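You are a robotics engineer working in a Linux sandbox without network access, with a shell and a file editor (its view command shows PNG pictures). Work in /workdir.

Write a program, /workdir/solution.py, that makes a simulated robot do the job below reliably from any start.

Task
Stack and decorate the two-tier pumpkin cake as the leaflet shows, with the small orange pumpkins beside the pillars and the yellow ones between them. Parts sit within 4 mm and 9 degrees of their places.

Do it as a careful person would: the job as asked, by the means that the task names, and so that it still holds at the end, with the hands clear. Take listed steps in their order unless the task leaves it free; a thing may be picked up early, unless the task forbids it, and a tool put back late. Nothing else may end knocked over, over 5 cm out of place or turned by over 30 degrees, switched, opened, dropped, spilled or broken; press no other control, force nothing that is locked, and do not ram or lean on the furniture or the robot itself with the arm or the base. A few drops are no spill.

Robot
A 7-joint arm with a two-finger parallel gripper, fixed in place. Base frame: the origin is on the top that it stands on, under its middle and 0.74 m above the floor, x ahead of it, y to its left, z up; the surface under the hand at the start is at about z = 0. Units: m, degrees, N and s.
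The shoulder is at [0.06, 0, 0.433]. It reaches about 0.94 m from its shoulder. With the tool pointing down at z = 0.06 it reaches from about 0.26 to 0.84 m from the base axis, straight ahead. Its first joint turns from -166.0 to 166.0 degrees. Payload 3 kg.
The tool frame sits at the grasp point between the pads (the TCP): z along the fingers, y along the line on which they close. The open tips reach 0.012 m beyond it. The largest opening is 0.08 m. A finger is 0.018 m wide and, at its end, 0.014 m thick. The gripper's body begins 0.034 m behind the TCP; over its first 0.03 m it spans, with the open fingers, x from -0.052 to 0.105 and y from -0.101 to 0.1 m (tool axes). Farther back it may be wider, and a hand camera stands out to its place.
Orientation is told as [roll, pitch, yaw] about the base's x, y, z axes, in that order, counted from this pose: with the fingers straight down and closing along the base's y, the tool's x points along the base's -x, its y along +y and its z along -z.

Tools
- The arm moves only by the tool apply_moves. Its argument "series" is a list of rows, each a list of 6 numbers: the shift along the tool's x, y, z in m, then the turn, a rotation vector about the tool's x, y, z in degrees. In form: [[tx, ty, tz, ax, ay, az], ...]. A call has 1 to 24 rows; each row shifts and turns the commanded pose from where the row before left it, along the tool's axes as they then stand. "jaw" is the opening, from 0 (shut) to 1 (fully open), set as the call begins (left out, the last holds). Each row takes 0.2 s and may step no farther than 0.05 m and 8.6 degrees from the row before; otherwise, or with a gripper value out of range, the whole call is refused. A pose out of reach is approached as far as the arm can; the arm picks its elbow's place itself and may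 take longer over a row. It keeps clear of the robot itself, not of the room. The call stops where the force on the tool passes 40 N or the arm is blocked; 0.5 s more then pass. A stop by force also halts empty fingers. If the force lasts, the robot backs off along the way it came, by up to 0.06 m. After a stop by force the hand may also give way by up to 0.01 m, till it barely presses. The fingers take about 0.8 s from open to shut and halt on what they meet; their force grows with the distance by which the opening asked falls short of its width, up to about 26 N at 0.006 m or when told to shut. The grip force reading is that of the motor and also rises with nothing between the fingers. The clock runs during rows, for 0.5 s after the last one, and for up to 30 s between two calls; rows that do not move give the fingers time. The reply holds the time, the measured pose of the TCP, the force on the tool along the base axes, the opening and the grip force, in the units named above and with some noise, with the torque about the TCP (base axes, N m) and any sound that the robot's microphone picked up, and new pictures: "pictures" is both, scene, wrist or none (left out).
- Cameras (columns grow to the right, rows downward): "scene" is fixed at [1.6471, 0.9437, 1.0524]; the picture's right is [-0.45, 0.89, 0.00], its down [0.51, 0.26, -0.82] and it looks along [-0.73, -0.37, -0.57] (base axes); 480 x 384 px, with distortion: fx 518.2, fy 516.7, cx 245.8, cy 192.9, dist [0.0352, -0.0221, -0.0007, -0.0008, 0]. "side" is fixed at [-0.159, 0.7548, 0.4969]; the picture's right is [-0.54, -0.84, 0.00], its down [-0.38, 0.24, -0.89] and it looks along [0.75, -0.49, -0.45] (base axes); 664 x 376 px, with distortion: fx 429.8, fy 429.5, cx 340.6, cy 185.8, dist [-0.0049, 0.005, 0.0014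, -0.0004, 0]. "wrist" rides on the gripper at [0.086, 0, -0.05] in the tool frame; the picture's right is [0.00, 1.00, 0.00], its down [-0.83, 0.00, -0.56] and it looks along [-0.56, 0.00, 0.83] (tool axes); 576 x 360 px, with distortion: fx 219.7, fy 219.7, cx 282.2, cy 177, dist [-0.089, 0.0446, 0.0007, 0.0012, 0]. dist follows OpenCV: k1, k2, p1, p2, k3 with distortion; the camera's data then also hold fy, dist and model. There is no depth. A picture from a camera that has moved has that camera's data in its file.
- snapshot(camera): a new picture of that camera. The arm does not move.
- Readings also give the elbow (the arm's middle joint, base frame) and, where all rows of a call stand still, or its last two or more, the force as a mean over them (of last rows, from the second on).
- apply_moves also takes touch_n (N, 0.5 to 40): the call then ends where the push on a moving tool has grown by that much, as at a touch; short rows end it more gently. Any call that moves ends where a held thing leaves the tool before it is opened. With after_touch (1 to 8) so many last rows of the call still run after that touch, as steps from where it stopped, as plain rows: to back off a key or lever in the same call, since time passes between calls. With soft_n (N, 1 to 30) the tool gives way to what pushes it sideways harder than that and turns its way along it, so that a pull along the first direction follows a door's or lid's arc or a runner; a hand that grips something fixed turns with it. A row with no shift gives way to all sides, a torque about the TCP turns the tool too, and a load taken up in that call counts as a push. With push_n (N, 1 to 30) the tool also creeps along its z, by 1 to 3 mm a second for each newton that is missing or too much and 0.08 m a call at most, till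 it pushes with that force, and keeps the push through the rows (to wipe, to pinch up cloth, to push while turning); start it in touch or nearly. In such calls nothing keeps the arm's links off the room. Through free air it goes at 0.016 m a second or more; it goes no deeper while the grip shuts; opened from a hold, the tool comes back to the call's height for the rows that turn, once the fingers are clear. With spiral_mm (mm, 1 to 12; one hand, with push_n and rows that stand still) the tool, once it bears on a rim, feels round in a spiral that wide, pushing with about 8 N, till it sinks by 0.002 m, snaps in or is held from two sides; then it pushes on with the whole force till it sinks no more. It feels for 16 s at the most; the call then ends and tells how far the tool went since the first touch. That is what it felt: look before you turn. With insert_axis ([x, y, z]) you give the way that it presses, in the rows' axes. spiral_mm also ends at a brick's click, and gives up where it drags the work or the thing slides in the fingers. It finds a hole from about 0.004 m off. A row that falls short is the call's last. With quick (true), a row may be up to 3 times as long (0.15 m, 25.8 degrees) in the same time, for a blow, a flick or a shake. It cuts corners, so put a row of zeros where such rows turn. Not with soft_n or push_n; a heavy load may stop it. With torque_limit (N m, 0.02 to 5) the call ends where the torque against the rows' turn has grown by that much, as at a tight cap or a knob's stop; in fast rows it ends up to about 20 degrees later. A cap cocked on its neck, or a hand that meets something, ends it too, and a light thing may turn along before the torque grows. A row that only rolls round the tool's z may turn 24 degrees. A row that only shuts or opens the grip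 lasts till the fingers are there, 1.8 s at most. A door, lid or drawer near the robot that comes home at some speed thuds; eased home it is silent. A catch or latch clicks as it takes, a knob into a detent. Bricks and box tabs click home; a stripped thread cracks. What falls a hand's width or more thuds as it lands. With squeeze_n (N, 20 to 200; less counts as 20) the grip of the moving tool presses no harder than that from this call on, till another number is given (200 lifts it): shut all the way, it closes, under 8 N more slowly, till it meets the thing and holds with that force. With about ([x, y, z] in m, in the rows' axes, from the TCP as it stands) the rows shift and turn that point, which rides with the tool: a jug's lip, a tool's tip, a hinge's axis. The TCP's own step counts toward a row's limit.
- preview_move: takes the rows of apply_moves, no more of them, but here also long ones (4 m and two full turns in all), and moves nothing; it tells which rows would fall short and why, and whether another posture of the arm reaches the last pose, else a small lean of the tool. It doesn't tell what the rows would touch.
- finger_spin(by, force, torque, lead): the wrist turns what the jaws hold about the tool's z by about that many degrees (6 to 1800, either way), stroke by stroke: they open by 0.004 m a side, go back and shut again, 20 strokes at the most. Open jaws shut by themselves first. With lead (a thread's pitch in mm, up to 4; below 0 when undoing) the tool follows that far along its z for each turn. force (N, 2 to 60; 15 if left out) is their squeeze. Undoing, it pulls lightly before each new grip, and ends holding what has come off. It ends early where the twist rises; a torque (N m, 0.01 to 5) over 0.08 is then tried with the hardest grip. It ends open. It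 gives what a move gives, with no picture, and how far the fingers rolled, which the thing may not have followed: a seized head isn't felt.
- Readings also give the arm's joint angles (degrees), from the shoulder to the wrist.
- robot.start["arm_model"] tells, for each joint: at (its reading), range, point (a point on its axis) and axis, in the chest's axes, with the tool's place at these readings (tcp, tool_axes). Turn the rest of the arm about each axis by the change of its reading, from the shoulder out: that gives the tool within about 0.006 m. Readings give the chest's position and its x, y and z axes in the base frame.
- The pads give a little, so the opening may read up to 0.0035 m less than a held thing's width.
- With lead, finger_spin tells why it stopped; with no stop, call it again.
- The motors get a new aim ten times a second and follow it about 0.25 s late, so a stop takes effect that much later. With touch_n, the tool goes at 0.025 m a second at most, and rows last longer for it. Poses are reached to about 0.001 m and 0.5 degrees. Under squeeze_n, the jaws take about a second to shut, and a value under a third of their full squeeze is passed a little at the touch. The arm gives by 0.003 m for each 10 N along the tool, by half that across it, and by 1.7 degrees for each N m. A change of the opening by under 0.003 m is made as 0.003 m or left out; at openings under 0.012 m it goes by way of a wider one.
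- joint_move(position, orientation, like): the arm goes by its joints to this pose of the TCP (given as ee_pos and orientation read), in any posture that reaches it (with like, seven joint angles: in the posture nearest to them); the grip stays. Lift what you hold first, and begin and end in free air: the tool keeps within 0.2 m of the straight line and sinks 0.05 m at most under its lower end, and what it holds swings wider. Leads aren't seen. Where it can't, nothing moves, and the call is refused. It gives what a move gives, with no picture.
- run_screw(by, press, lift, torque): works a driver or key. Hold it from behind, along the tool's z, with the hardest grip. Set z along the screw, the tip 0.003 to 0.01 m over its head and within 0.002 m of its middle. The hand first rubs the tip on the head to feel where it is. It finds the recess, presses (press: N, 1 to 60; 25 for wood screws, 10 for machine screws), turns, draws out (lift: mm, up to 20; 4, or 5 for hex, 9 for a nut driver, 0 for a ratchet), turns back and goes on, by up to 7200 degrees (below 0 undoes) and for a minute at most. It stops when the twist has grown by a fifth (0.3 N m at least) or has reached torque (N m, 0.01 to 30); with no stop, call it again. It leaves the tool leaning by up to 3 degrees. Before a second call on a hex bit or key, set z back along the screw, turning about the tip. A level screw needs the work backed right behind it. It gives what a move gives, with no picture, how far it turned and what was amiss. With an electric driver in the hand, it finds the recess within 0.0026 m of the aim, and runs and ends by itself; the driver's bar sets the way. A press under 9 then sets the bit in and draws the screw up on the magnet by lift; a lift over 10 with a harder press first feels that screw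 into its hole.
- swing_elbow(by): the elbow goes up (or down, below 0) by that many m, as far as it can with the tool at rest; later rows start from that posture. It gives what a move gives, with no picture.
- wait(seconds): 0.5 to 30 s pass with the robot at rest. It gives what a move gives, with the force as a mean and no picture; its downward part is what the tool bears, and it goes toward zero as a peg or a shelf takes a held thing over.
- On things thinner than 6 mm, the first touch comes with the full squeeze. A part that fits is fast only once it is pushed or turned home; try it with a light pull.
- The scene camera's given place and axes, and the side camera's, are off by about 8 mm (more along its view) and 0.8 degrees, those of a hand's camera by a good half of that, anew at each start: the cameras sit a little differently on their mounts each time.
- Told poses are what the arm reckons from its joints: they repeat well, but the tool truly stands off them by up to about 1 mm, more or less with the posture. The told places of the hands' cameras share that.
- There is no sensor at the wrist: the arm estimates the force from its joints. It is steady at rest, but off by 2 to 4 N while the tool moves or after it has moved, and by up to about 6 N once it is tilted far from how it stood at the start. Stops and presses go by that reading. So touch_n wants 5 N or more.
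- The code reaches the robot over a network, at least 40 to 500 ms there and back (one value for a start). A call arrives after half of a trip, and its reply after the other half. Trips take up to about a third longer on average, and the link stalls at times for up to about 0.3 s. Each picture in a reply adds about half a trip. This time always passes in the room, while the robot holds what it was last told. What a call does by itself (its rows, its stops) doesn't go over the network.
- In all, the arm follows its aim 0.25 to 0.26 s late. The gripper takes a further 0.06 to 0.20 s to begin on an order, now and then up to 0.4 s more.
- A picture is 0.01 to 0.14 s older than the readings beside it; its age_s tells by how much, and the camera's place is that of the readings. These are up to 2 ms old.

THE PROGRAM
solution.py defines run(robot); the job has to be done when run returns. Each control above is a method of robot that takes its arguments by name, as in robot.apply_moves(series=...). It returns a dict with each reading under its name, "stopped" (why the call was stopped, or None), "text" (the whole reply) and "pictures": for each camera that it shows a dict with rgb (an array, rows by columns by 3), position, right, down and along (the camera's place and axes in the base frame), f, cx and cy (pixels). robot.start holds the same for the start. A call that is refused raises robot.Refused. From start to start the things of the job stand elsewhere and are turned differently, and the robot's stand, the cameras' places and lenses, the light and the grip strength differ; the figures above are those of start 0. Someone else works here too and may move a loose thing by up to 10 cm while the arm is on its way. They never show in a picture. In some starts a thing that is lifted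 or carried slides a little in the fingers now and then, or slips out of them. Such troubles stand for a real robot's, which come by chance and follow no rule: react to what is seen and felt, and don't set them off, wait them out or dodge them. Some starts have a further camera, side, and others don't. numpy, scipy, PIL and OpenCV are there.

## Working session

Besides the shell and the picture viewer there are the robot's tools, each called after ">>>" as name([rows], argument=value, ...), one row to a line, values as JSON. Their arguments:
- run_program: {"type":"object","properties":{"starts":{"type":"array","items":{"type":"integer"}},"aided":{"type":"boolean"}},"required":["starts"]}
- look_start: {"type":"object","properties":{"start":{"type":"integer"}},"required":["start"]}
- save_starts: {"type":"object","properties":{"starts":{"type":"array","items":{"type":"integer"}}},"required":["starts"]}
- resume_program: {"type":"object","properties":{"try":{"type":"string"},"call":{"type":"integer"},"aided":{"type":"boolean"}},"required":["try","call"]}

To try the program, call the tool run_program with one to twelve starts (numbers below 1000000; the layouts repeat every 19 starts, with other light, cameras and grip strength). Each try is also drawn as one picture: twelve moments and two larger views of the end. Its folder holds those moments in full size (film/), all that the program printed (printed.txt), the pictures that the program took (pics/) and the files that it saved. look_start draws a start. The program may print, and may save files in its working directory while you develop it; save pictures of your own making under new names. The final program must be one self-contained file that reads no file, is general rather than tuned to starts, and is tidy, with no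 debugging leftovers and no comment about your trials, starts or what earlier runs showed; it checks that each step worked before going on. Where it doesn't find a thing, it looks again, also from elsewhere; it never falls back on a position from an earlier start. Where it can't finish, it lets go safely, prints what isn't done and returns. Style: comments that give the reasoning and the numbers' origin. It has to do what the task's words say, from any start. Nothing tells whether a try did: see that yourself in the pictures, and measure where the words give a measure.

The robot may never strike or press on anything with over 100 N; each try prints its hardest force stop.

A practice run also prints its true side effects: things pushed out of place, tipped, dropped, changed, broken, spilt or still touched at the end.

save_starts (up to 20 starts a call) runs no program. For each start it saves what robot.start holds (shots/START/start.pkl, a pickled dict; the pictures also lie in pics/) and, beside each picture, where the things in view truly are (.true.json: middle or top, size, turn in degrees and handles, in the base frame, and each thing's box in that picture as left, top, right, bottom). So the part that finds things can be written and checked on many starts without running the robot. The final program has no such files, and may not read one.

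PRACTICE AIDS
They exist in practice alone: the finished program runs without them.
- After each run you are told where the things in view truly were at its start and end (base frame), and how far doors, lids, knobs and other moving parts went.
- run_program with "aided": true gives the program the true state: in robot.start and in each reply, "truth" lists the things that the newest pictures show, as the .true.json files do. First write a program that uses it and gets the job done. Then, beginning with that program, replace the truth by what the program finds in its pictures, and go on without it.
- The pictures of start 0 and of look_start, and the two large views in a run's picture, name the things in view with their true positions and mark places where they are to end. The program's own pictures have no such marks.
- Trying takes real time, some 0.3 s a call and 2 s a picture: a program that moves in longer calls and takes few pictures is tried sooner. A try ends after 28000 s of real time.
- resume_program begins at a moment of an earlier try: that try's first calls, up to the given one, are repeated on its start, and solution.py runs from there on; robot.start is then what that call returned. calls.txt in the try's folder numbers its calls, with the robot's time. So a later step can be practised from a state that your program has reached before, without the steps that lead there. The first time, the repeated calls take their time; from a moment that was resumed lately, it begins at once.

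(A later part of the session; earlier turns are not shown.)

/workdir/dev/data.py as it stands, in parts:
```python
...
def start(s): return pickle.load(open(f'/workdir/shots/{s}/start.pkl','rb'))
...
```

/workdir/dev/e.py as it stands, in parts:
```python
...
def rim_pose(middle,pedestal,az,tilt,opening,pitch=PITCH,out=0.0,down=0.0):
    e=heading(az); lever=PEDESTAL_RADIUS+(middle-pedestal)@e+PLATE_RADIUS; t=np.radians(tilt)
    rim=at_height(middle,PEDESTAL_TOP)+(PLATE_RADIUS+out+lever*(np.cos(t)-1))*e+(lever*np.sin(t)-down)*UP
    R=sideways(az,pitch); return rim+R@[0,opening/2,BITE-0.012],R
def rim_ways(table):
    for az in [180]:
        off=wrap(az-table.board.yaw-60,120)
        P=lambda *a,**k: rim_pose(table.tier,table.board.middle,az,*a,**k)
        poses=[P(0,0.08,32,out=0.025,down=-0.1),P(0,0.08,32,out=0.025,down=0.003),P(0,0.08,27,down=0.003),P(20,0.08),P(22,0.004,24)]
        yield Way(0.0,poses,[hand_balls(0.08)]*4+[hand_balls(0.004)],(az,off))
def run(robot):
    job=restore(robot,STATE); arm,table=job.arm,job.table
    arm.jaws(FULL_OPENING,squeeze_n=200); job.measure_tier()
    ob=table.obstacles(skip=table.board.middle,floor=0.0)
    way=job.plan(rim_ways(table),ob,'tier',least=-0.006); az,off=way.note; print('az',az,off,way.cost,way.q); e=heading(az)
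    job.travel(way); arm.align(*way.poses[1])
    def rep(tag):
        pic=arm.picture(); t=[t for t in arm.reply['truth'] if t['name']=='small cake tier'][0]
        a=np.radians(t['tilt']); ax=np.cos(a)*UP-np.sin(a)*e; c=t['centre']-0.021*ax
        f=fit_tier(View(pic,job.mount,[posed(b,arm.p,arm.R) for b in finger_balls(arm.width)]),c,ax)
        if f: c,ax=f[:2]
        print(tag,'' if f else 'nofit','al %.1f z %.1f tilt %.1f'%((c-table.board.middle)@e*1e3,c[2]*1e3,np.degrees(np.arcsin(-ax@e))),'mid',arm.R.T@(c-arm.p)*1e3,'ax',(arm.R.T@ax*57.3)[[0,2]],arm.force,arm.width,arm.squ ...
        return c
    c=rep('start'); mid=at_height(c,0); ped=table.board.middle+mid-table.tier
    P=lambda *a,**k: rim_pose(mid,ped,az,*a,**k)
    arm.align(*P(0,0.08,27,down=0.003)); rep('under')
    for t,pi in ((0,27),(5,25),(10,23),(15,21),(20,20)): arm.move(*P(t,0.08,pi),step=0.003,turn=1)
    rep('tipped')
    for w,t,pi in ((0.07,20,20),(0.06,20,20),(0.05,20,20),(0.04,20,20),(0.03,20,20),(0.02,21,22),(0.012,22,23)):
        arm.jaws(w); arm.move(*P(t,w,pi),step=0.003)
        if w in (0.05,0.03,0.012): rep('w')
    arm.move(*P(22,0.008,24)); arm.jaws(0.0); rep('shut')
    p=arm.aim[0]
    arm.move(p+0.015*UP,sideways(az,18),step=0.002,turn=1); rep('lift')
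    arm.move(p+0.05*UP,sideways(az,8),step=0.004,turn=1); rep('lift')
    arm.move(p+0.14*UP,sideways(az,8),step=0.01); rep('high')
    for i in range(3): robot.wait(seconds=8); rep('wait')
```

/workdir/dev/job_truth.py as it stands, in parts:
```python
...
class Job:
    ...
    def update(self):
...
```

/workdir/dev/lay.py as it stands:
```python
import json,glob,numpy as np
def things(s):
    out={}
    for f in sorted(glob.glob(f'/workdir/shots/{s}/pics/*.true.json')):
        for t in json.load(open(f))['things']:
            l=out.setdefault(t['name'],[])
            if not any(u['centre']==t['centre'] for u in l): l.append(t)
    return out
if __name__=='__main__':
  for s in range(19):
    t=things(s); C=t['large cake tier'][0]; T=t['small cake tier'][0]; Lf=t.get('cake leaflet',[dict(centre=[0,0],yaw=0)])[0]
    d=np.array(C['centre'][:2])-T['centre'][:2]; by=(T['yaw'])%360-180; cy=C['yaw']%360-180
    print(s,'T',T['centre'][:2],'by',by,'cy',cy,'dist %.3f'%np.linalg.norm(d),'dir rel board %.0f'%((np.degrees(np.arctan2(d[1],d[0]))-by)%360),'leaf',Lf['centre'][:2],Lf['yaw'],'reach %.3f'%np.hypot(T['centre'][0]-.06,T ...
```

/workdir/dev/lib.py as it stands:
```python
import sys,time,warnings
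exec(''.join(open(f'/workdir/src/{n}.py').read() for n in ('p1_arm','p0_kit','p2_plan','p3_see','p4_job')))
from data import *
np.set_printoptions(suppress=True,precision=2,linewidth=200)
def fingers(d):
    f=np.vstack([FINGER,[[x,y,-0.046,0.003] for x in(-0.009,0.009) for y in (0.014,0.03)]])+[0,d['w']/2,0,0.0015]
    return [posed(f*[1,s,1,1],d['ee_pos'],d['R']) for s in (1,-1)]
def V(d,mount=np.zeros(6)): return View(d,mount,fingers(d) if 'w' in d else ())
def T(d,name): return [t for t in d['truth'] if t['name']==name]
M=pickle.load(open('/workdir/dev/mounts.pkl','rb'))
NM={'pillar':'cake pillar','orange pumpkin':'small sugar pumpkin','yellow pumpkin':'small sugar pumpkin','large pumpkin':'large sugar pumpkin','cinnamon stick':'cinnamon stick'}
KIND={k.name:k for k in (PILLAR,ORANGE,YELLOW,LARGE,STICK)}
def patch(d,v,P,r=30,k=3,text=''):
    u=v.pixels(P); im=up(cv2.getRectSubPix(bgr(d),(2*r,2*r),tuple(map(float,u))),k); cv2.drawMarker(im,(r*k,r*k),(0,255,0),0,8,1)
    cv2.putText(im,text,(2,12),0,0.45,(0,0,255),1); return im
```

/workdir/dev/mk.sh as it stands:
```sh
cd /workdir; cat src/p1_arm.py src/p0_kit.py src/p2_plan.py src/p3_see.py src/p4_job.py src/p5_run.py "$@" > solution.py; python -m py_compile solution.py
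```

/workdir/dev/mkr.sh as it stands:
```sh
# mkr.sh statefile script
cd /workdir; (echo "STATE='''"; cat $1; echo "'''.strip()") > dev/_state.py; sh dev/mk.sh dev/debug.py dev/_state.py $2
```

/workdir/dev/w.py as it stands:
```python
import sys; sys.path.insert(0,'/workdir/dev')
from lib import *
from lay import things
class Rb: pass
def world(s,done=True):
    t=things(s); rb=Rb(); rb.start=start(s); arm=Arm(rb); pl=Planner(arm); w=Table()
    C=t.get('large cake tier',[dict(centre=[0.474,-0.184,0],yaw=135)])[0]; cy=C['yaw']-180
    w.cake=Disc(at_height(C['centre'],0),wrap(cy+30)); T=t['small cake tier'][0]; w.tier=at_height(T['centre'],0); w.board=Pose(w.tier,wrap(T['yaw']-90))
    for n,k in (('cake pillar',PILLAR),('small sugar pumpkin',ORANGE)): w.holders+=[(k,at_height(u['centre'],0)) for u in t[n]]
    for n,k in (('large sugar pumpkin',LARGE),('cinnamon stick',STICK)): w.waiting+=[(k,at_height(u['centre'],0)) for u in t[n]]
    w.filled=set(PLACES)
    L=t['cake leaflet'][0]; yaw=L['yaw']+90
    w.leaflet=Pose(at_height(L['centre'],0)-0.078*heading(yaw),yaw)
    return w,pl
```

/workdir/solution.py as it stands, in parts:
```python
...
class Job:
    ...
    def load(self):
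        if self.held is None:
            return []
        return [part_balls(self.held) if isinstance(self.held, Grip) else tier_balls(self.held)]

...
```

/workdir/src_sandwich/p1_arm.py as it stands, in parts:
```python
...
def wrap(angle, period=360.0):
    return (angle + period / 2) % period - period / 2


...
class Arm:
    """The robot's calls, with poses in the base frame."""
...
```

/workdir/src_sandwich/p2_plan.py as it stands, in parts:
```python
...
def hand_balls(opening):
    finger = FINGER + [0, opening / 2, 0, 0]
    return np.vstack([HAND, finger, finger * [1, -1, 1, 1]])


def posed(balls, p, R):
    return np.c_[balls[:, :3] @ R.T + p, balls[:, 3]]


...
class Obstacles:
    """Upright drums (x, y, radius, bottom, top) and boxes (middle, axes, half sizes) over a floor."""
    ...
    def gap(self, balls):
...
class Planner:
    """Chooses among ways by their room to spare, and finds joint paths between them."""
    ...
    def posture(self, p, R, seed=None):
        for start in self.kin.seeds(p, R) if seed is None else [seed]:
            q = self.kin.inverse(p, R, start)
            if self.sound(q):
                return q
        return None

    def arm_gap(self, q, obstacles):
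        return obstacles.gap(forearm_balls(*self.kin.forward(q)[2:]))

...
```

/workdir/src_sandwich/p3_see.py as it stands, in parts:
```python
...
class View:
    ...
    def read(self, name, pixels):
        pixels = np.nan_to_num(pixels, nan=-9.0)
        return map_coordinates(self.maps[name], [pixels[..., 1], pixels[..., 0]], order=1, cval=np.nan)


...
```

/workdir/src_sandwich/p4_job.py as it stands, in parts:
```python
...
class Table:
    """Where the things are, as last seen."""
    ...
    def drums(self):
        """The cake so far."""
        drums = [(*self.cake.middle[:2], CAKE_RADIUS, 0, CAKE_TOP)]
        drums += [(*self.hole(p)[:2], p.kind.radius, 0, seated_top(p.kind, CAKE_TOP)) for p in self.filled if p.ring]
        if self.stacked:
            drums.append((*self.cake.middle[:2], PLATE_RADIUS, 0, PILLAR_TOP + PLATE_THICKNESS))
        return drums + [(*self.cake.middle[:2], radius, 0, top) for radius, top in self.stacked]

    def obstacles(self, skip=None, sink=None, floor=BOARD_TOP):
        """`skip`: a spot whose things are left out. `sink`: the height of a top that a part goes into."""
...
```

>>> resume_program(try="092_start0", call=237, aided=true)

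```text
start 0: the program crashed; ended at 382 s after 3 calls; force stops 0; side effects: none; picture: runs/111_start0/film.png
truly, at the start (base frame, m): cake pillar middle [0.684, 0.355, 0.07], turned -177.0 degrees; cake pillar middle [0.749, 0.358, 0.07], turned -177.0 degrees; cake pillar middle [0.814, 0.362, 0.07], turned -177.0 degrees; small sugar pumpkin middle [0.262, 0.37, 0.036], turned -178.0 degrees; small sugar pumpkin middle [0.198, 0.368, 0.036], turned -178.0 degrees; small sugar pumpkin middle [0.2, 0.303, 0.036], turned -178.0 degrees; small sugar pumpkin middle [0.265, 0.305, 0.036], turned -178.0 degrees; small sugar pumpkin middle [0.133, 0.365, 0.036], turned -178.0 degrees; small sugar pumpkin middle [0.135, 0.3, 0.036], turned -178.0 degrees; small cake tier middle [0.757, 0.209, 0.073], turned -177.0 degrees; large sugar pumpkin middle [0.244, 0.21, 0.041], turned -178.0 degrees; cinnamon stick middle [0.159, 0.206, 0.032], turned -178.0 degrees; cake leaflet middle [0.465, -0.025, 0.133], turned 180.0 degrees; large cake tier middle [0.465, 0.255, 0.039], turned -180.0 degrees
truly, at the end (base frame, m): cake pillar middle [0.503, 0.277, 0.07], turned -83.0 degrees; cake pillar middle [0.426, 0.277, 0.07], turned -109.0 degrees; cake pillar middle [0.464, 0.21, 0.07], turned -102.0 degrees; small sugar pumpkin middle [0.535, 0.296, 0.08], turned 112.0 degrees; small sugar pumpkin middle [0.465, 0.336, 0.08], turned -168.0 degrees; small sugar pumpkin middle [0.465, 0.174, 0.08], turned -12.0 degrees; small sugar pumpkin middle [0.394, 0.214, 0.08], turned 123.0 degrees; small sugar pumpkin middle [0.396, 0.296, 0.08], turned -133.0 degrees; small sugar pumpkin middle [0.535, 0.214, 0.08], turned 117.0 degrees; small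 cake tier middle [0.757, 0.209, 0.073], turned -177.0 degrees; large sugar pumpkin middle [0.244, 0.21, 0.041], turned -178.0 degrees; cinnamon stick middle [0.159, 0.206, 0.032], turned -178.0 degrees; tier board middle [0.755, 0.243, 0.026], turned -177.0 degrees; large cake tier middle [0.465, 0.255, 0.039], turned -180.0 degrees; cake leaflet middle [0.465, -0.025, 0.133], turned 180.0 degrees
Traceback (most recent call last):
  File "solution.py", line 1796, in run
    way=job.plan(rim_ways(table),ob,'tier',least=-0.006); az,off=way.note; print('az',az,off,way.cost,way.q); e=heading(az)
  File "solution.py", line 1098, in plan
    raise Trouble(f'there is no free way to {what}')
<run_path>.Trouble: there is no free way to tier
```

```bash
cd /workdir; cat >> dev/w.py <<'EOF'
def state(f,s):
    rb=Rb(); rb.start=start(s); pl=Planner(Arm(rb)); d=eval(open(f).read(),dict(globals(),array=np.array)); w=Table(); vars(w).update(d['table']); return w,pl
def why(ob,balls):
    best=(9,)
    for i in range(len(ob.drums)):
        o=Obstacles(floor=-9); o.drums=ob.drums[i:i+1]; o.boxes=[]; g=o.gap(balls)
        if g<best[0]: best=(g,'r%.0f'%(ob.drums[i][2]*1e3),o)
    for i in range(len(ob.boxes)):
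        o=Obstacles(floor=-9); o.boxes=ob.boxes[i:i+1]; g=o.gap(balls)
        if g<best[0]: best=(g,'box',o)
    g=(balls[:,2]-balls[:,3]).min()-ob.floor
    return '%3.0f%-4s'%(best[0]*1e3,best[1])+'f%3.0f'%(g*1e3)
EOF
cat > dev/t.py <<'EOF'
from w import *
src=open('/workdir/dev/e.py').read(); exec(src[:src.index('def rim_ways')])
w,pl=state('/workdir/runs/092_start0/state237_take_tier.txt',0); print(w.board)
ob=w.obstacles(skip=w.tier,floor=0.0)
for az in range(110,200,5):
    o=[]; P=lambda *a,**k: rim_pose(w.tier,w.tier,az,*a,**k)
    for (p,R),op in ((P(0,0.08,32,out=0.025,down=-0.1),.08),(P(0,0.08,32,out=0.025,down=0.003),.08),(P(0,0.08,27,down=0.003),.08),(P(20,0.08),.08),(P(22,0.004,24),.004)):
        q=pl.posture(p,R)
        o.append('%s %3s'%(why(ob,posed(hand_balls(op),p,R)),'-' if q is None else '%.0f'%(pl.arm_gap(q,ob)*1e3)))
    print(az,'%3d'%round(wrap(az-w.board.yaw-60,120)),' | '.join(o))
EOF
cd dev; python t.py
```

```text
Pose(middle=array([0.76, 0.21, 0.  ]), yaw=np.float64(93.20239183688645))
110 -43  94r12 f121 152 |  -9r12 f 18  74 |  -5r12 f 12  57 |  22r12 f 41  72 |  -6r12 f 14  62
115 -38  94r12 f121 140 |  -9r12 f 18  61 |  -5r12 f 12  45 |  23r12 f 41  62 |  -6r12 f 14  50
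120 -33  94r12 f121 129 |  -9r12 f 18  50 |  -4r12 f 12  36 |  23r12 f 41  52 |  -7r12 f 14  40
125 -28  94r12 f121 122 |  -9r12 f 18  36 |  -5r12 f 12  23 |  22r12 f 41  40 |  -5r12 f 14  27
130 -23  86r12 f121 117 |   4r12 f 18  26 |  -1r12 f 12  14 |  24r12 f 41  33 |  -2r12 f 14  16
135 -18  74r12 f121 116 |  11r12 f 18  23 |  10r12 f 12  13 |  25r12 f 41  32 |   9r103f 14  13
140 -13  63r12 f121 118 |  -2r12 f 18  26 |   3r103f 12  17 |  18r12 f 41  36 |  -2r103f 14  16
145  -8  55r12 f121 122 |  -7r12 f 18  32 |  -3r103f 12  26 |  17r103f 41  43 |  -8r103f 14  23
150  -3  51r12 f121 126 |  -1r12 f 18  40 |  -7r103f 12  35 |  15r103f 41  52 | -10r103f 14  32
155   2  50r12 f121 129 |  -7r103f 18  44 |  -8r103f 12  40 |  11r12 f 41  56 | -10r103f 14  36
160   7  50r12 f121 136 | -15r12 f 18  53 |  -7r103f 12  50 |   4r12 f 41  64 | -10r12 f 14  44
165  12  46r12 f121 146 | -22r12 f 18  61 |  -5r103f 12  59 |   3r12 f 41  72 | -13r12 f 14  51
170  17  42r12 f121 154 | -15r103f 18  65 |   1r103f 12  59 |   9r12 f 41  77 |  -6r103f 14  56
175  22  42r12 f121 150 | -16r103f 18  66 |   9r103f 12  61 |  17r103f 41  80 |   1r103f 14  56
180  27  42r12 f121 140 | -15r103f 18  68 |   9r103f 12  63 |  16r103f 41  81 |   1r103f 14  58
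185  32  41r12 f121 132 | -10r103f 18  71 |  12r103f 12  66 |  19r103f 41   - |   5r103f 14  61
190  37  43r12 f121   - |  -1r103f 18   - |  18r103f 12   - |  24r103f 41   - |  12r103f 14   -
195  42  49r12 f121   - |  10r103f 18   - |  26r103f 12   - |  32r103f 41   - |  21r103f 14   -
```

```bash
cd /workdir; sed -i 's/for az in \[180\]/for az in [135]/; s/out=0.025/out=0.016/g; s/P(0,0.08,27,down/P(0,0.08,28,down/g; s/((0,27),/((0,28),/' dev/e.py; sh dev/mkr.sh runs/092_start0/state237_take_tier.txt dev/e.py
```

```text
(no output)
```

>>> resume_program(try="092_start0", call=237, aided=true)

```text
start 0: the program ran to its end; ended at 470 s after 50 calls; force stops 0; side effects: none; picture: runs/112_start0/film.png
truly, at the start (base frame, m): cake pillar middle [0.684, 0.355, 0.07], turned -177.0 degrees; cake pillar middle [0.749, 0.358, 0.07], turned -177.0 degrees; cake pillar middle [0.814, 0.362, 0.07], turned -177.0 degrees; small sugar pumpkin middle [0.262, 0.37, 0.036], turned -178.0 degrees; small sugar pumpkin middle [0.198, 0.368, 0.036], turned -178.0 degrees; small sugar pumpkin middle [0.2, 0.303, 0.036], turned -178.0 degrees; small sugar pumpkin middle [0.265, 0.305, 0.036], turned -178.0 degrees; small sugar pumpkin middle [0.133, 0.365, 0.036], turned -178.0 degrees; small sugar pumpkin middle [0.135, 0.3, 0.036], turned -178.0 degrees; small cake tier middle [0.757, 0.209, 0.073], turned -177.0 degrees; large sugar pumpkin middle [0.244, 0.21, 0.041], turned -178.0 degrees; cinnamon stick middle [0.159, 0.206, 0.032], turned -178.0 degrees; cake leaflet middle [0.465, -0.025, 0.133], turned 180.0 degrees; large cake tier middle [0.465, 0.255, 0.039], turned -180.0 degrees
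truly, at the end (base frame, m): cake pillar middle [0.503, 0.277, 0.07], turned -83.0 degrees; cake pillar middle [0.426, 0.277, 0.07], turned -109.0 degrees; cake pillar middle [0.464, 0.21, 0.07], turned -102.0 degrees; small sugar pumpkin middle [0.535, 0.296, 0.08], turned 112.0 degrees; small sugar pumpkin middle [0.465, 0.336, 0.08], turned -168.0 degrees; small sugar pumpkin middle [0.465, 0.174, 0.08], turned -12.0 degrees; small sugar pumpkin middle [0.394, 0.214, 0.08], turned 123.0 degrees; small sugar pumpkin middle [0.396, 0.296, 0.08], turned -133.0 degrees; small sugar pumpkin middle [0.535, 0.214, 0.08], turned 117.0 degrees; small cake tier middle [0.801, 0.17, 0.062], turned -172.0 degrees; large sugar pumpkin middle [0.244, 0.21, 0.041], turned -178.0 degrees; cinnamon stick middle [0.159, 0.206, 0.032], turned -178.0 degrees; tier board middle [0.755, 0.243, 0.026], turned -177.0 degrees; large cake tier middle [0.465, 0.255, 0.039], turned -180.0 degrees; cake leaflet middle [0.465, -0.025, 0.133], turned 180.0 degrees
az 135 -18.227645575239805 0.7055076167117166 [  31.2   46.6    0.    94.1  -77.7   57.5 -136.8]
start  al 0.0 z 52.8 tilt -0.2 mid [-0.6  7.9 66.2] ax [ -0.2 -30.6] [ 0.2 -3.6 -1.1] 0.0799 0.0 -177.0 0
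under  al -0.1 z 52.7 tilt -0.0 mid [ 0.2 -4.  55.3] ax [ -0.1 -27.1] [ 1.1 -4.1 -2.3] 0.0799 0.0 -177.0 0
tipped  al -9.0 z 60.0 tilt 20.0 mid [  0.1 -39.6  72. ] ax [0.9 0.1] [ 1.2 -5.2 -2.1] 0.0799 0.4 -175.0 20
w  al -48.2 z 43.3 tilt 27.1 mid [  1.8 -27.3 114.7] ax [3.7 7.4] [ 1.6 -6.2  0.1] 0.05 0.1 -172.0 27
w  al -48.0 z 43.1 tilt 27.3 mid [  2.2 -17.6 114.6] ax [3.6 7.6] [ 0.8 -6.6 -0.5] 0.0299 0.0 -172.0 27
w  al -48.7 z 43.4 tilt 27.1 mid [  1.8  -5.3 114.8] ax [3.8 4.1] [ 0.6 -4.6 -1.3] 0.0119 0.1 -172.0 27
shut  al -48.3 z 43.1 tilt 27.2 mid [  2.7  -0.9 114.9] ax [3.6 3.2] [ 0.8 -3.6 -0.8] 0.0 20.2 -172.0 27
lift  al -48.7 z 43.4 tilt 27.0 mid [  2.3 -27.5 118. ] ax [3.8 8.9] [ 1.  -5.2 -1.4] 0.0 20.2 -172.0 27
lift  al -48.8 z 43.1 tilt 27.0 mid [  2.4 -82.7 116. ] ax [ 3.9 18.8] [ 0.5 -5.1 -2. ] 0.0 20.0 -172.0 27
high  al -48.7 z 44.1 tilt 26.0 mid [   2.5 -170.8  128. ] ax [ 4.2 17.8] [ 1.3 -5.4 -2.5] 0.0 20.7 -172.0 27
wait  al -48.8 z 44.0 tilt 26.0 mid [   2.4 -170.9  128.1] ax [ 4.2 17.8] [ 1.3 -5.3 -2.6] 0.0 20.8 -172.0 27
wait  al -48.9 z 44.4 tilt 25.7 mid [   2.4 -170.5  128.1] ax [ 4.3 17.5] [ 1.3 -5.2 -2.6] 0.0 20.6 -172.0 27
wait  al -48.9 z 44.2 tilt 25.9 mid [   2.3 -170.8  128. ] ax [ 4.3 17.7] [ 1.4 -5.5 -2.5] 0.0 20.4 -172.0 27
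```

```bash
cd /workdir; sed -n '/^def run/,$p' runs/033_start0/solution.py | tail -45 | cut -c1-200; cat runs/033_start0/printed.txt | grep -v "^go" | cut -c1-130 | head -24; grep -h -m1 "pick pillar" runs/092_*/log.txt; grep -il "squeeze\|force" runs/06[56]*/printed.txt | head -3; python - <<'EOF'
import pickle,re
for s in range(19):
    d=pickle.load(open(f'/workdir/shots/{s}/start.pkl','rb')); print(s,re.findall(r'about (\d+) N',d.get('text','')),end=' ')
print(list(d.keys()))
EOF
```

```text
def run(robot):
    a=begin(robot)
    T=np.array([0.757,0.209,0]); phi=151; sg=1; e=az(phi); floor=0.0135; C=T; g=0.0028
    def pose(al,s,w,o,th=None):
        al=np.radians(al); L=0.098-s
        rim=T+(-0.03+L*np.cos(al))*e+(0.052+L*np.sin(al))*Z
        th=th or thmin(rim[2],w,o,floor); print('   th',th)
        R,u,n=side_tool(phi,th,sg)
        return rim+w/2*n-(0.012-o)*u,R
    trs(a,'a7',C,e)
    jaw(a,g,1); trs(a,'g',C,e)
    for al,w,th in ((12,0.008,None),(17,0.006,None),(21,0.005,None),(24,0.004,24),(27,0.004,21),(31,0.005,18)):
        a.go(*pose(al,0.008,w,0.011,th),step=0.002,turn=1,jaw=g/0.08); trs(a,f'a{al}',C,e)
    p,R=a.cmd
    a.go(p+0.02*Z,side_tool(phi,5,sg)[0],step=0.005,turn=2,jaw=g/0.08); trs(a,'lift',C,e)
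    a.go(p+0.1*Z,side_tool(phi,0,sg)[0],step=0.006,turn=2,jaw=g/0.08); jaw(a,g,5); trs(a,'level',C,e)
    jaw(a,g,24); trs(a,'level',C,e)
a7       shift -13.2 side  0.2 z  54.2 tilt 8 yaw -177.0 tip r  49.9 w 0.0126 f 0.0 err [0. 0. 0.] []
g        shift -14.6 side  0.6 z  54.2 tilt 8 yaw -178.0 tip r  51.4 w 0.009 f 15.4 err [0.2 0.  0.5] []
   th 33.5
a12      shift -11.6 side  0.7 z  56.3 tilt 10 yaw -177.0 tip r  54.1 w 0.0068 f 18.3 err [ 1.4 -0.8  0.1] []
   th 29.0
a17      shift -10.3 side  0.2 z  57.8 tilt 16 yaw -176.0 tip r  56.4 w 0.005 f 10.4 err [ 0.7 -0.2 -0.1] []
   th 25.25
a21      shift -11.2 side  0.1 z  59.3 tilt 20 yaw -175.0 tip r  58.1 w 0.004 f 4.1 err [ 0.3 -0.  -0.6] []
   th 24
a24      shift -11.5 side  0.5 z  58.7 tilt 23 yaw -175.0 tip r  58.6 w 0.0025 f 25.8 err [0. 0. 0.] []
   th 21
a27      shift -13.3 side -0.5 z  63.7 tilt 23 yaw -175.0 tip r  58.2 w 0.0022 f 25.7 err [ 0.1 -0.3 -0.8] []
   th 18
a31      shift -17.0 side  0.3 z  73.3 tilt 20 yaw -175.0 tip r  58.2 w 0.0022 f 26.2 err [-0.4  0.5 -0.3] []
lift     shift -22.0 side -1.0 z 107.2 tilt 7 yaw -177.0 tip r  58.5 w 0.0022 f 26.2 err [-0.   0.5 -0.1] []
level    shift -21.7 side -0.1 z 194.0 tilt 3 yaw -177.0 tip r  57.4 w 0.0022 f 26.0 err [-0.3  0.2 -0.6] []
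level    shift -21.7 side -0.1 z 194.0 tilt 3 yaw -177.0 tip r  57.4 w 0.0022 f 26.1 err [-0.3  0.2 -0.6] []
   49 c22 pick pillar 0.0151 [30. 43. -1. 98. -8. 25. 22.]
   55 c22 pick pillar 0.0152 [ 32.  45.  -0.  92. -16.  31.  45.]
   54 c22 pick pillar 0.0156 [ 26.  43.   0.  98. -15.  27.  39.]
   53 c24 pick pillar 0.0146 [  28.   56.    2.   67.   12.   65. -127.]
   51 c22 pick pillar 0.0151 [29. 46.  0. 93.  1. 27. -2.]
   50 c24 pick pillar 0.0155 [ -24.   50.    1.   79.   15.   58. -122.]
0 [] 1 [] 2 [] 3 [] 4 [] 5 [] 6 [] 7 [] 8 [] 9 [] 10 [] 11 [] 12 [] 13 [] 14 [] 15 [] 16 [] 17 [] 18 [] ['stopped', 'text', 'clock', 'ee_pos', 'orientation', 'contact_force', 'moment', 'grip_width', 'grip_force', 'joint angles', 'elbow', 'chest position', 'chest axes', 'pictures', 'arm_model']
```

```bash
cd /workdir; wc -l src/*.py; ls dev; cat src/p0_kit.py src/p1_arm.py
```

```text
   51 src/p0_kit.py
  187 src/p1_arm.py
  175 src/p2_plan.py
  430 src/p3_see.py
  206 src/p4_job.py
  440 src/p5_run.py
 1489 total
_state.py
a.png
all_scene.png
all_side.png
all_wrist.png
b.png
ba.py
base.py
body.py
c.png
data.py
debug.py
e.py
e0.py
ed.py
flat.py
job_truth.py
lay.py
lib.py
lib0.py
mk.sh
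mkr.sh
mont.py
mounts.pkl
offl.py
ov.py
plan0.py
pr.sh
reach.py
rect.py
ser.py
show.py
sq.py
t.py
t2.py
tier_t.py
w.py

# ----------------------------------------------------------------------------------- the kit

BOARD_TOP = 0.012
CAKE_TOP, CAKE_RADIUS = 0.078, 0.103                  # the large tier, with its piped edge
PILLAR_RING, PUMPKIN_RING = 0.045, 0.081              # the circles that its holes lie on
PILLAR_HOLE, PICK_HOLE, PILLAR_MOUTH, STICK_HOLE = 0.0082, 0.0029, 0.005, 0.0045    # radii
PILLAR_TOP = 0.127
PEDESTAL_TOP, PEDESTAL_RADIUS = 0.052, 0.03
PLATE_RADIUS, PLATE_THICKNESS, PEG_LENGTH = 0.068, 0.004, 0.012
TIER_RADIUS, TIER_HEIGHT = 0.047, 0.054               # the small tier, from the plate's underside
TIER_TOP = PILLAR_TOP + TIER_HEIGHT
SPONGE_HEIGHTS = (0.013, 0.024, 0.026, 0.028, 0.030, 0.042, 0.044)
CREAM_EDGES = ((0.016, 1), (0.0214, -1), (0.0333, 1), (0.0387, -1))     # height; +1: the cream is above
TIER_BOARD = ((-0.115, -0.1), (0.185, 0.1))           # corners, from the pedestal, x toward the pillars
LEAFLET_SIZE, LEAFLET_LEAN, LEAFLET_TOP = np.array([0.42, 0.308]), 30.5, 0.27    # the tallest thing

# A part that stands upright in a holder and goes upright into a hole. foot, top, holder (its rim)
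# and grip (the TCP) are heights while it is in the holder; `sunk` is how deep it goes into its hole.
# The grip is as high as still holds well, so that the finger tips stay off the icing. Leans: pillars
# stand at the edge of the reach, so the fingers point outward; for pumpkins the hand leans away
# from the pillars and the camera looks down on the hole; the stick stands close under the robot's
# plate and is taken almost from the side, with the pads' front half (`short`).
Kind = namedtuple('Kind', 'name radius foot top holder grip short sunk opening leans')
PILLAR = Kind('pillar', 0.008, 0.012, 0.127, 0.027, 0.118, 0.0, 0.066, 0.036, (15, 25, 35))
ORANGE = Kind('orange pumpkin', 0.0125, 0.014, 0.058, 0.034, 0.0505, 0.0, 0.020, 0.040, (-15, -22))
YELLOW = ORANGE._replace(name='yellow pumpkin')
LARGE = Kind('large pumpkin', 0.022, 0.014, 0.068, 0.034, 0.056, 0.0, 0.020, 0.060, (-15, -25, -35))
STICK = Kind('cinnamon stick', 0.004, 0.012, 0.052, 0.027, 0.0435, 0.004, 0.014, 0.020, (-40, -48, -55, -62))

# A hole in the large tier: the part that it takes, its circle and its azimuth from a pillar's hole.
Place = namedtuple('Place', 'kind ring angle')
PLACES = [Place(kind, ring, angle + offset)
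          for kind, ring, offset in ((PILLAR, PILLAR_RING, 0), (ORANGE, PUMPKIN_RING, 0), (YELLOW, PUMPKIN_RING, 60))
          for angle in (0, 120, 240)]
TOPPINGS = [Place(LARGE, 0, 0), Place(STICK, 0, 0)]     # on the small tier, one in the other

Pose = namedtuple('Pose', 'middle yaw')


def seated_top(kind, height):
    """The height of a part's top when it stands in a hole whose rim is at `height`."""
    return height - kind.sunk + kind.top - kind.foot


class Disc(Pose):
    """The large tier; yaw is the azimuth of a pillar's hole."""

    def hole(self, place):
        return at_height(self.middle + place.ring * heading(self.yaw + place.angle), CAKE_TOP)

"""Stacks and decorates the two-tier pumpkin cake, in the leaflet's order.

Lengths are in m, angles in degrees, forces in N; places are in the base frame, table at z = 0.
Sizes of the kit and of the hand are fixed; every place is found anew in the pictures.
"""
import itertools
from collections import namedtuple

import cv2
import numpy as np
from scipy.ndimage import gaussian_filter1d, map_coordinates
from scipy.optimize import least_squares
from scipy.spatial.transform import Rotation

UP = np.array([0.0, 0.0, 1.0])
FINGERS_DOWN = np.diag([-1.0, 1.0, -1.0])   # the tool's axes at orientation [0, 0, 0]
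FULL_OPENING = 0.08


class Trouble(Exception):
    """A step did not work; the caller looks again and retries, or gives up."""


# ---------------------------------------------------------------------------------- geometry

def heading(azimuth):
    return np.array([np.cos(np.radians(azimuth)), np.sin(np.radians(azimuth)), 0.0])


def azimuth_of(v):
    return np.degrees(np.arctan2(v[1], v[0]))


def wrap(angle, period=360.0):
    return (angle + period / 2) % period - period / 2


def at_height(point, z):
    return np.array([point[0], point[1], z])


def apart(a, b):
    """Distance seen from above."""
    return np.hypot(a[0] - b[0], a[1] - b[1])


def unit(v):
    return v / np.linalg.norm(v, axis=-1, keepdims=True)


def turned(axis, angle):
    return Rotation.from_euler(axis, angle, degrees=True).as_matrix()


def leaning(yaw, lean):
    """Tool axes with level jaws and the fingers tipped by `lean` from straight down toward `yaw`."""
    return turned('z', yaw) @ turned('y', -lean) @ FINGERS_DOWN


def sideways(azimuth, pitch):
    """Tool axes with one finger above the other, coming from `azimuth`, `pitch` below level."""
    out, s, c = heading(azimuth), np.sin(np.radians(pitch)), np.cos(np.radians(pitch))
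    y, z = c * UP - s * out, -c * out - s * UP
    return np.stack([np.cross(y, z), y, z], axis=1)


# --------------------------------------------------------------------------------------- arm

class Kinematics:
    """The arm as robot.start describes it; used to pick postures and to check their paths."""

    def __init__(self, start):
        model, axes = start['arm_model'], np.array(start['chest axes']).T
        origin = np.array(start['chest position'])
        self.q0 = np.array(model['at'])
        self.low, self.high = np.array(model['range']).T
        self.points = np.array(model['point']) @ axes.T + origin
        self.axes = unit(np.array(model['axis']) @ axes.T)
        self.tcp = axes @ model['tcp'] + origin
        self.tool = Rotation.from_matrix(axes @ np.array(model['tool_axes']).T).as_matrix()

    def forward(self, q):
        """The tool's place and axes, and each joint's point and axis."""
        turns = Rotation.from_rotvec(self.axes * np.radians(q - self.q0)[:, None]).as_matrix()
        R, shift = np.eye(3), np.zeros(3)
        points, axes = np.empty((7, 3)), np.empty((7, 3))
        for i in range(7):
            points[i], axes[i] = R @ self.points[i] + shift, R @ self.axes[i]
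            R = R @ turns[i]
            shift = points[i] - R @ self.points[i]
        return R @ self.tcp + shift, R @ self.tool, points, axes

    def inverse(self, p, R, seed):
        """Damped least squares; the spare joint keeps the elbow up and the joints off their ends."""
        q = np.array(seed, float)
        for i in range(60):
            place, tool, points, axes = self.forward(q)
            error = np.r_[p - place, 0.3 * Rotation.from_matrix(R @ tool.T).as_rotvec()]
            if i > 14 and np.linalg.norm(error) < 2e-4:
                return q
            jacobian = np.vstack([np.cross(axes, place - points).T, 0.3 * axes.T])
            inverse = jacobian.T @ np.linalg.inv(jacobian @ jacobian.T + 1e-4 * np.eye(6))
            wish = 0.5 * (np.exp((self.low - q) / 8) - np.exp((q - self.high) / 8))
            wish[2] -= 0.8 * np.radians(q[2])
            change = inverse @ error + (i < 14) * (wish - inverse @ (jacobian @ wish))
            change *= min(1.0, 0.3 / (np.abs(change).max() + 1e-9))
            q = np.clip(q + np.degrees(change), self.low + 1, self.high - 1)
        return None

    def seeds(self, p, R):
        """First guesses: the arm turned toward the point, the wrist straight or bent either way."""
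        toward = azimuth_of(p - self.points[0])
        if abs(R[2, 1]) > 0.7:
            return [np.array([toward + 15, 45, 0, 100, -70, 80, -125])]
        roll = (toward - azimuth_of(R[:, 1]) + 90 + 225) % 360 - 225
        return [np.array([toward, 20, 0, 125, 0, 45, roll])]

    def margin(self, q):
        return min((q - self.low).min(), (self.high - q).min())


class Arm:
    """The robot's calls, with poses in the base frame."""

    def __init__(self, robot):
        self.robot, self.reply = robot, robot.start
        self.aim = self.p, self.R       # the commanded pose, from which the rows count
        self.trim = np.zeros(3)         # what has to be added to an aim for the tool to get there

    p = property(lambda self: np.array(self.reply['ee_pos']))
    R = property(lambda self: turned('xyz', self.reply['orientation']) @ FINGERS_DOWN)
    q = property(lambda self: np.array(self.reply['joint angles']))
    force = property(lambda self: np.array(self.reply['contact_force']))
    width = property(lambda self: self.reply['grip_width'])
    squeeze = property(lambda self: self.reply['grip_force'])

    def _rows(self, p, R, step, turn):
        p0, R0 = self.aim
        spin = Rotation.from_matrix(R0.T @ R).as_rotvec()
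        count = max(1, int(np.ceil(max(np.linalg.norm(p - p0) / step,
                                       np.degrees(np.linalg.norm(spin)) / turn))))
        frames = [R0 @ Rotation.from_rotvec(spin * i / count).as_matrix() for i in range(count)]
        return [np.r_[frame.T @ (p - p0) / count, np.degrees(spin) / count].tolist() for frame in frames]

    def move(self, p, R, step=0.02, turn=6.0, rest=0, **options):
        """Goes straight to the pose, `step` per 0.2 s; returns why it was stopped, or None."""
        rows = self._rows(p + self.trim, R, step, turn) + [[0.0] * 6] * rest
        for first in range(0, len(rows), 24):
            self.reply = self.robot.apply_moves(series=rows[first:first + 24], **options)
            if self.reply['stopped']:
                self.aim, self.trim = (self.p, self.R), np.zeros(3)
                return self.reply['stopped']
        self.aim = p + self.trim, R
        return None

    def align(self, p, R, point=np.zeros(3)):
        """Goes to the pose and takes out what `point` (tool axes) is still off by, if over 0.4 mm."""
        stopped = self.move(p, R, step=0.006)
        for _ in range(2):
            error = p + R @ point - (self.p + self.R @ point)
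            if stopped or np.linalg.norm(error) < 0.0004:
                break
            self.trim = self.trim + np.clip(error, -0.005, 0.005)
            stopped = self.move(p, R)
        return stopped

    def swing(self, p, R, q):
        """Goes by the joints to the pose, in the posture nearest to q."""
        angles = Rotation.from_matrix(R @ FINGERS_DOWN).as_euler('xyz', degrees=True)
        self.reply = self.robot.joint_move(position=p.tolist(), orientation=angles.tolist(), like=q.tolist())
        self.aim = (self.p, self.R) if self.reply['stopped'] else (p, R)
        self.trim = np.zeros(3)
        return self.reply['stopped']

    def stay(self, rows=1, **options):
        self.reply = self.robot.apply_moves(series=[[0.0] * 6] * rows, **options)
        if self.reply['stopped']:
            self.aim, self.trim = (self.p, self.R), np.zeros(3)

    def jaws(self, opening, **options):
        self.stay(3, jaw=float(np.clip(opening / FULL_OPENING, 0, 1)), **options)

    def picture(self):
        """A still row first: a picture is up to 0.14 s older than the pose that comes with it."""
        self.stay(pictures='wrist')
        return self.reply['pictures']['wrist']
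```

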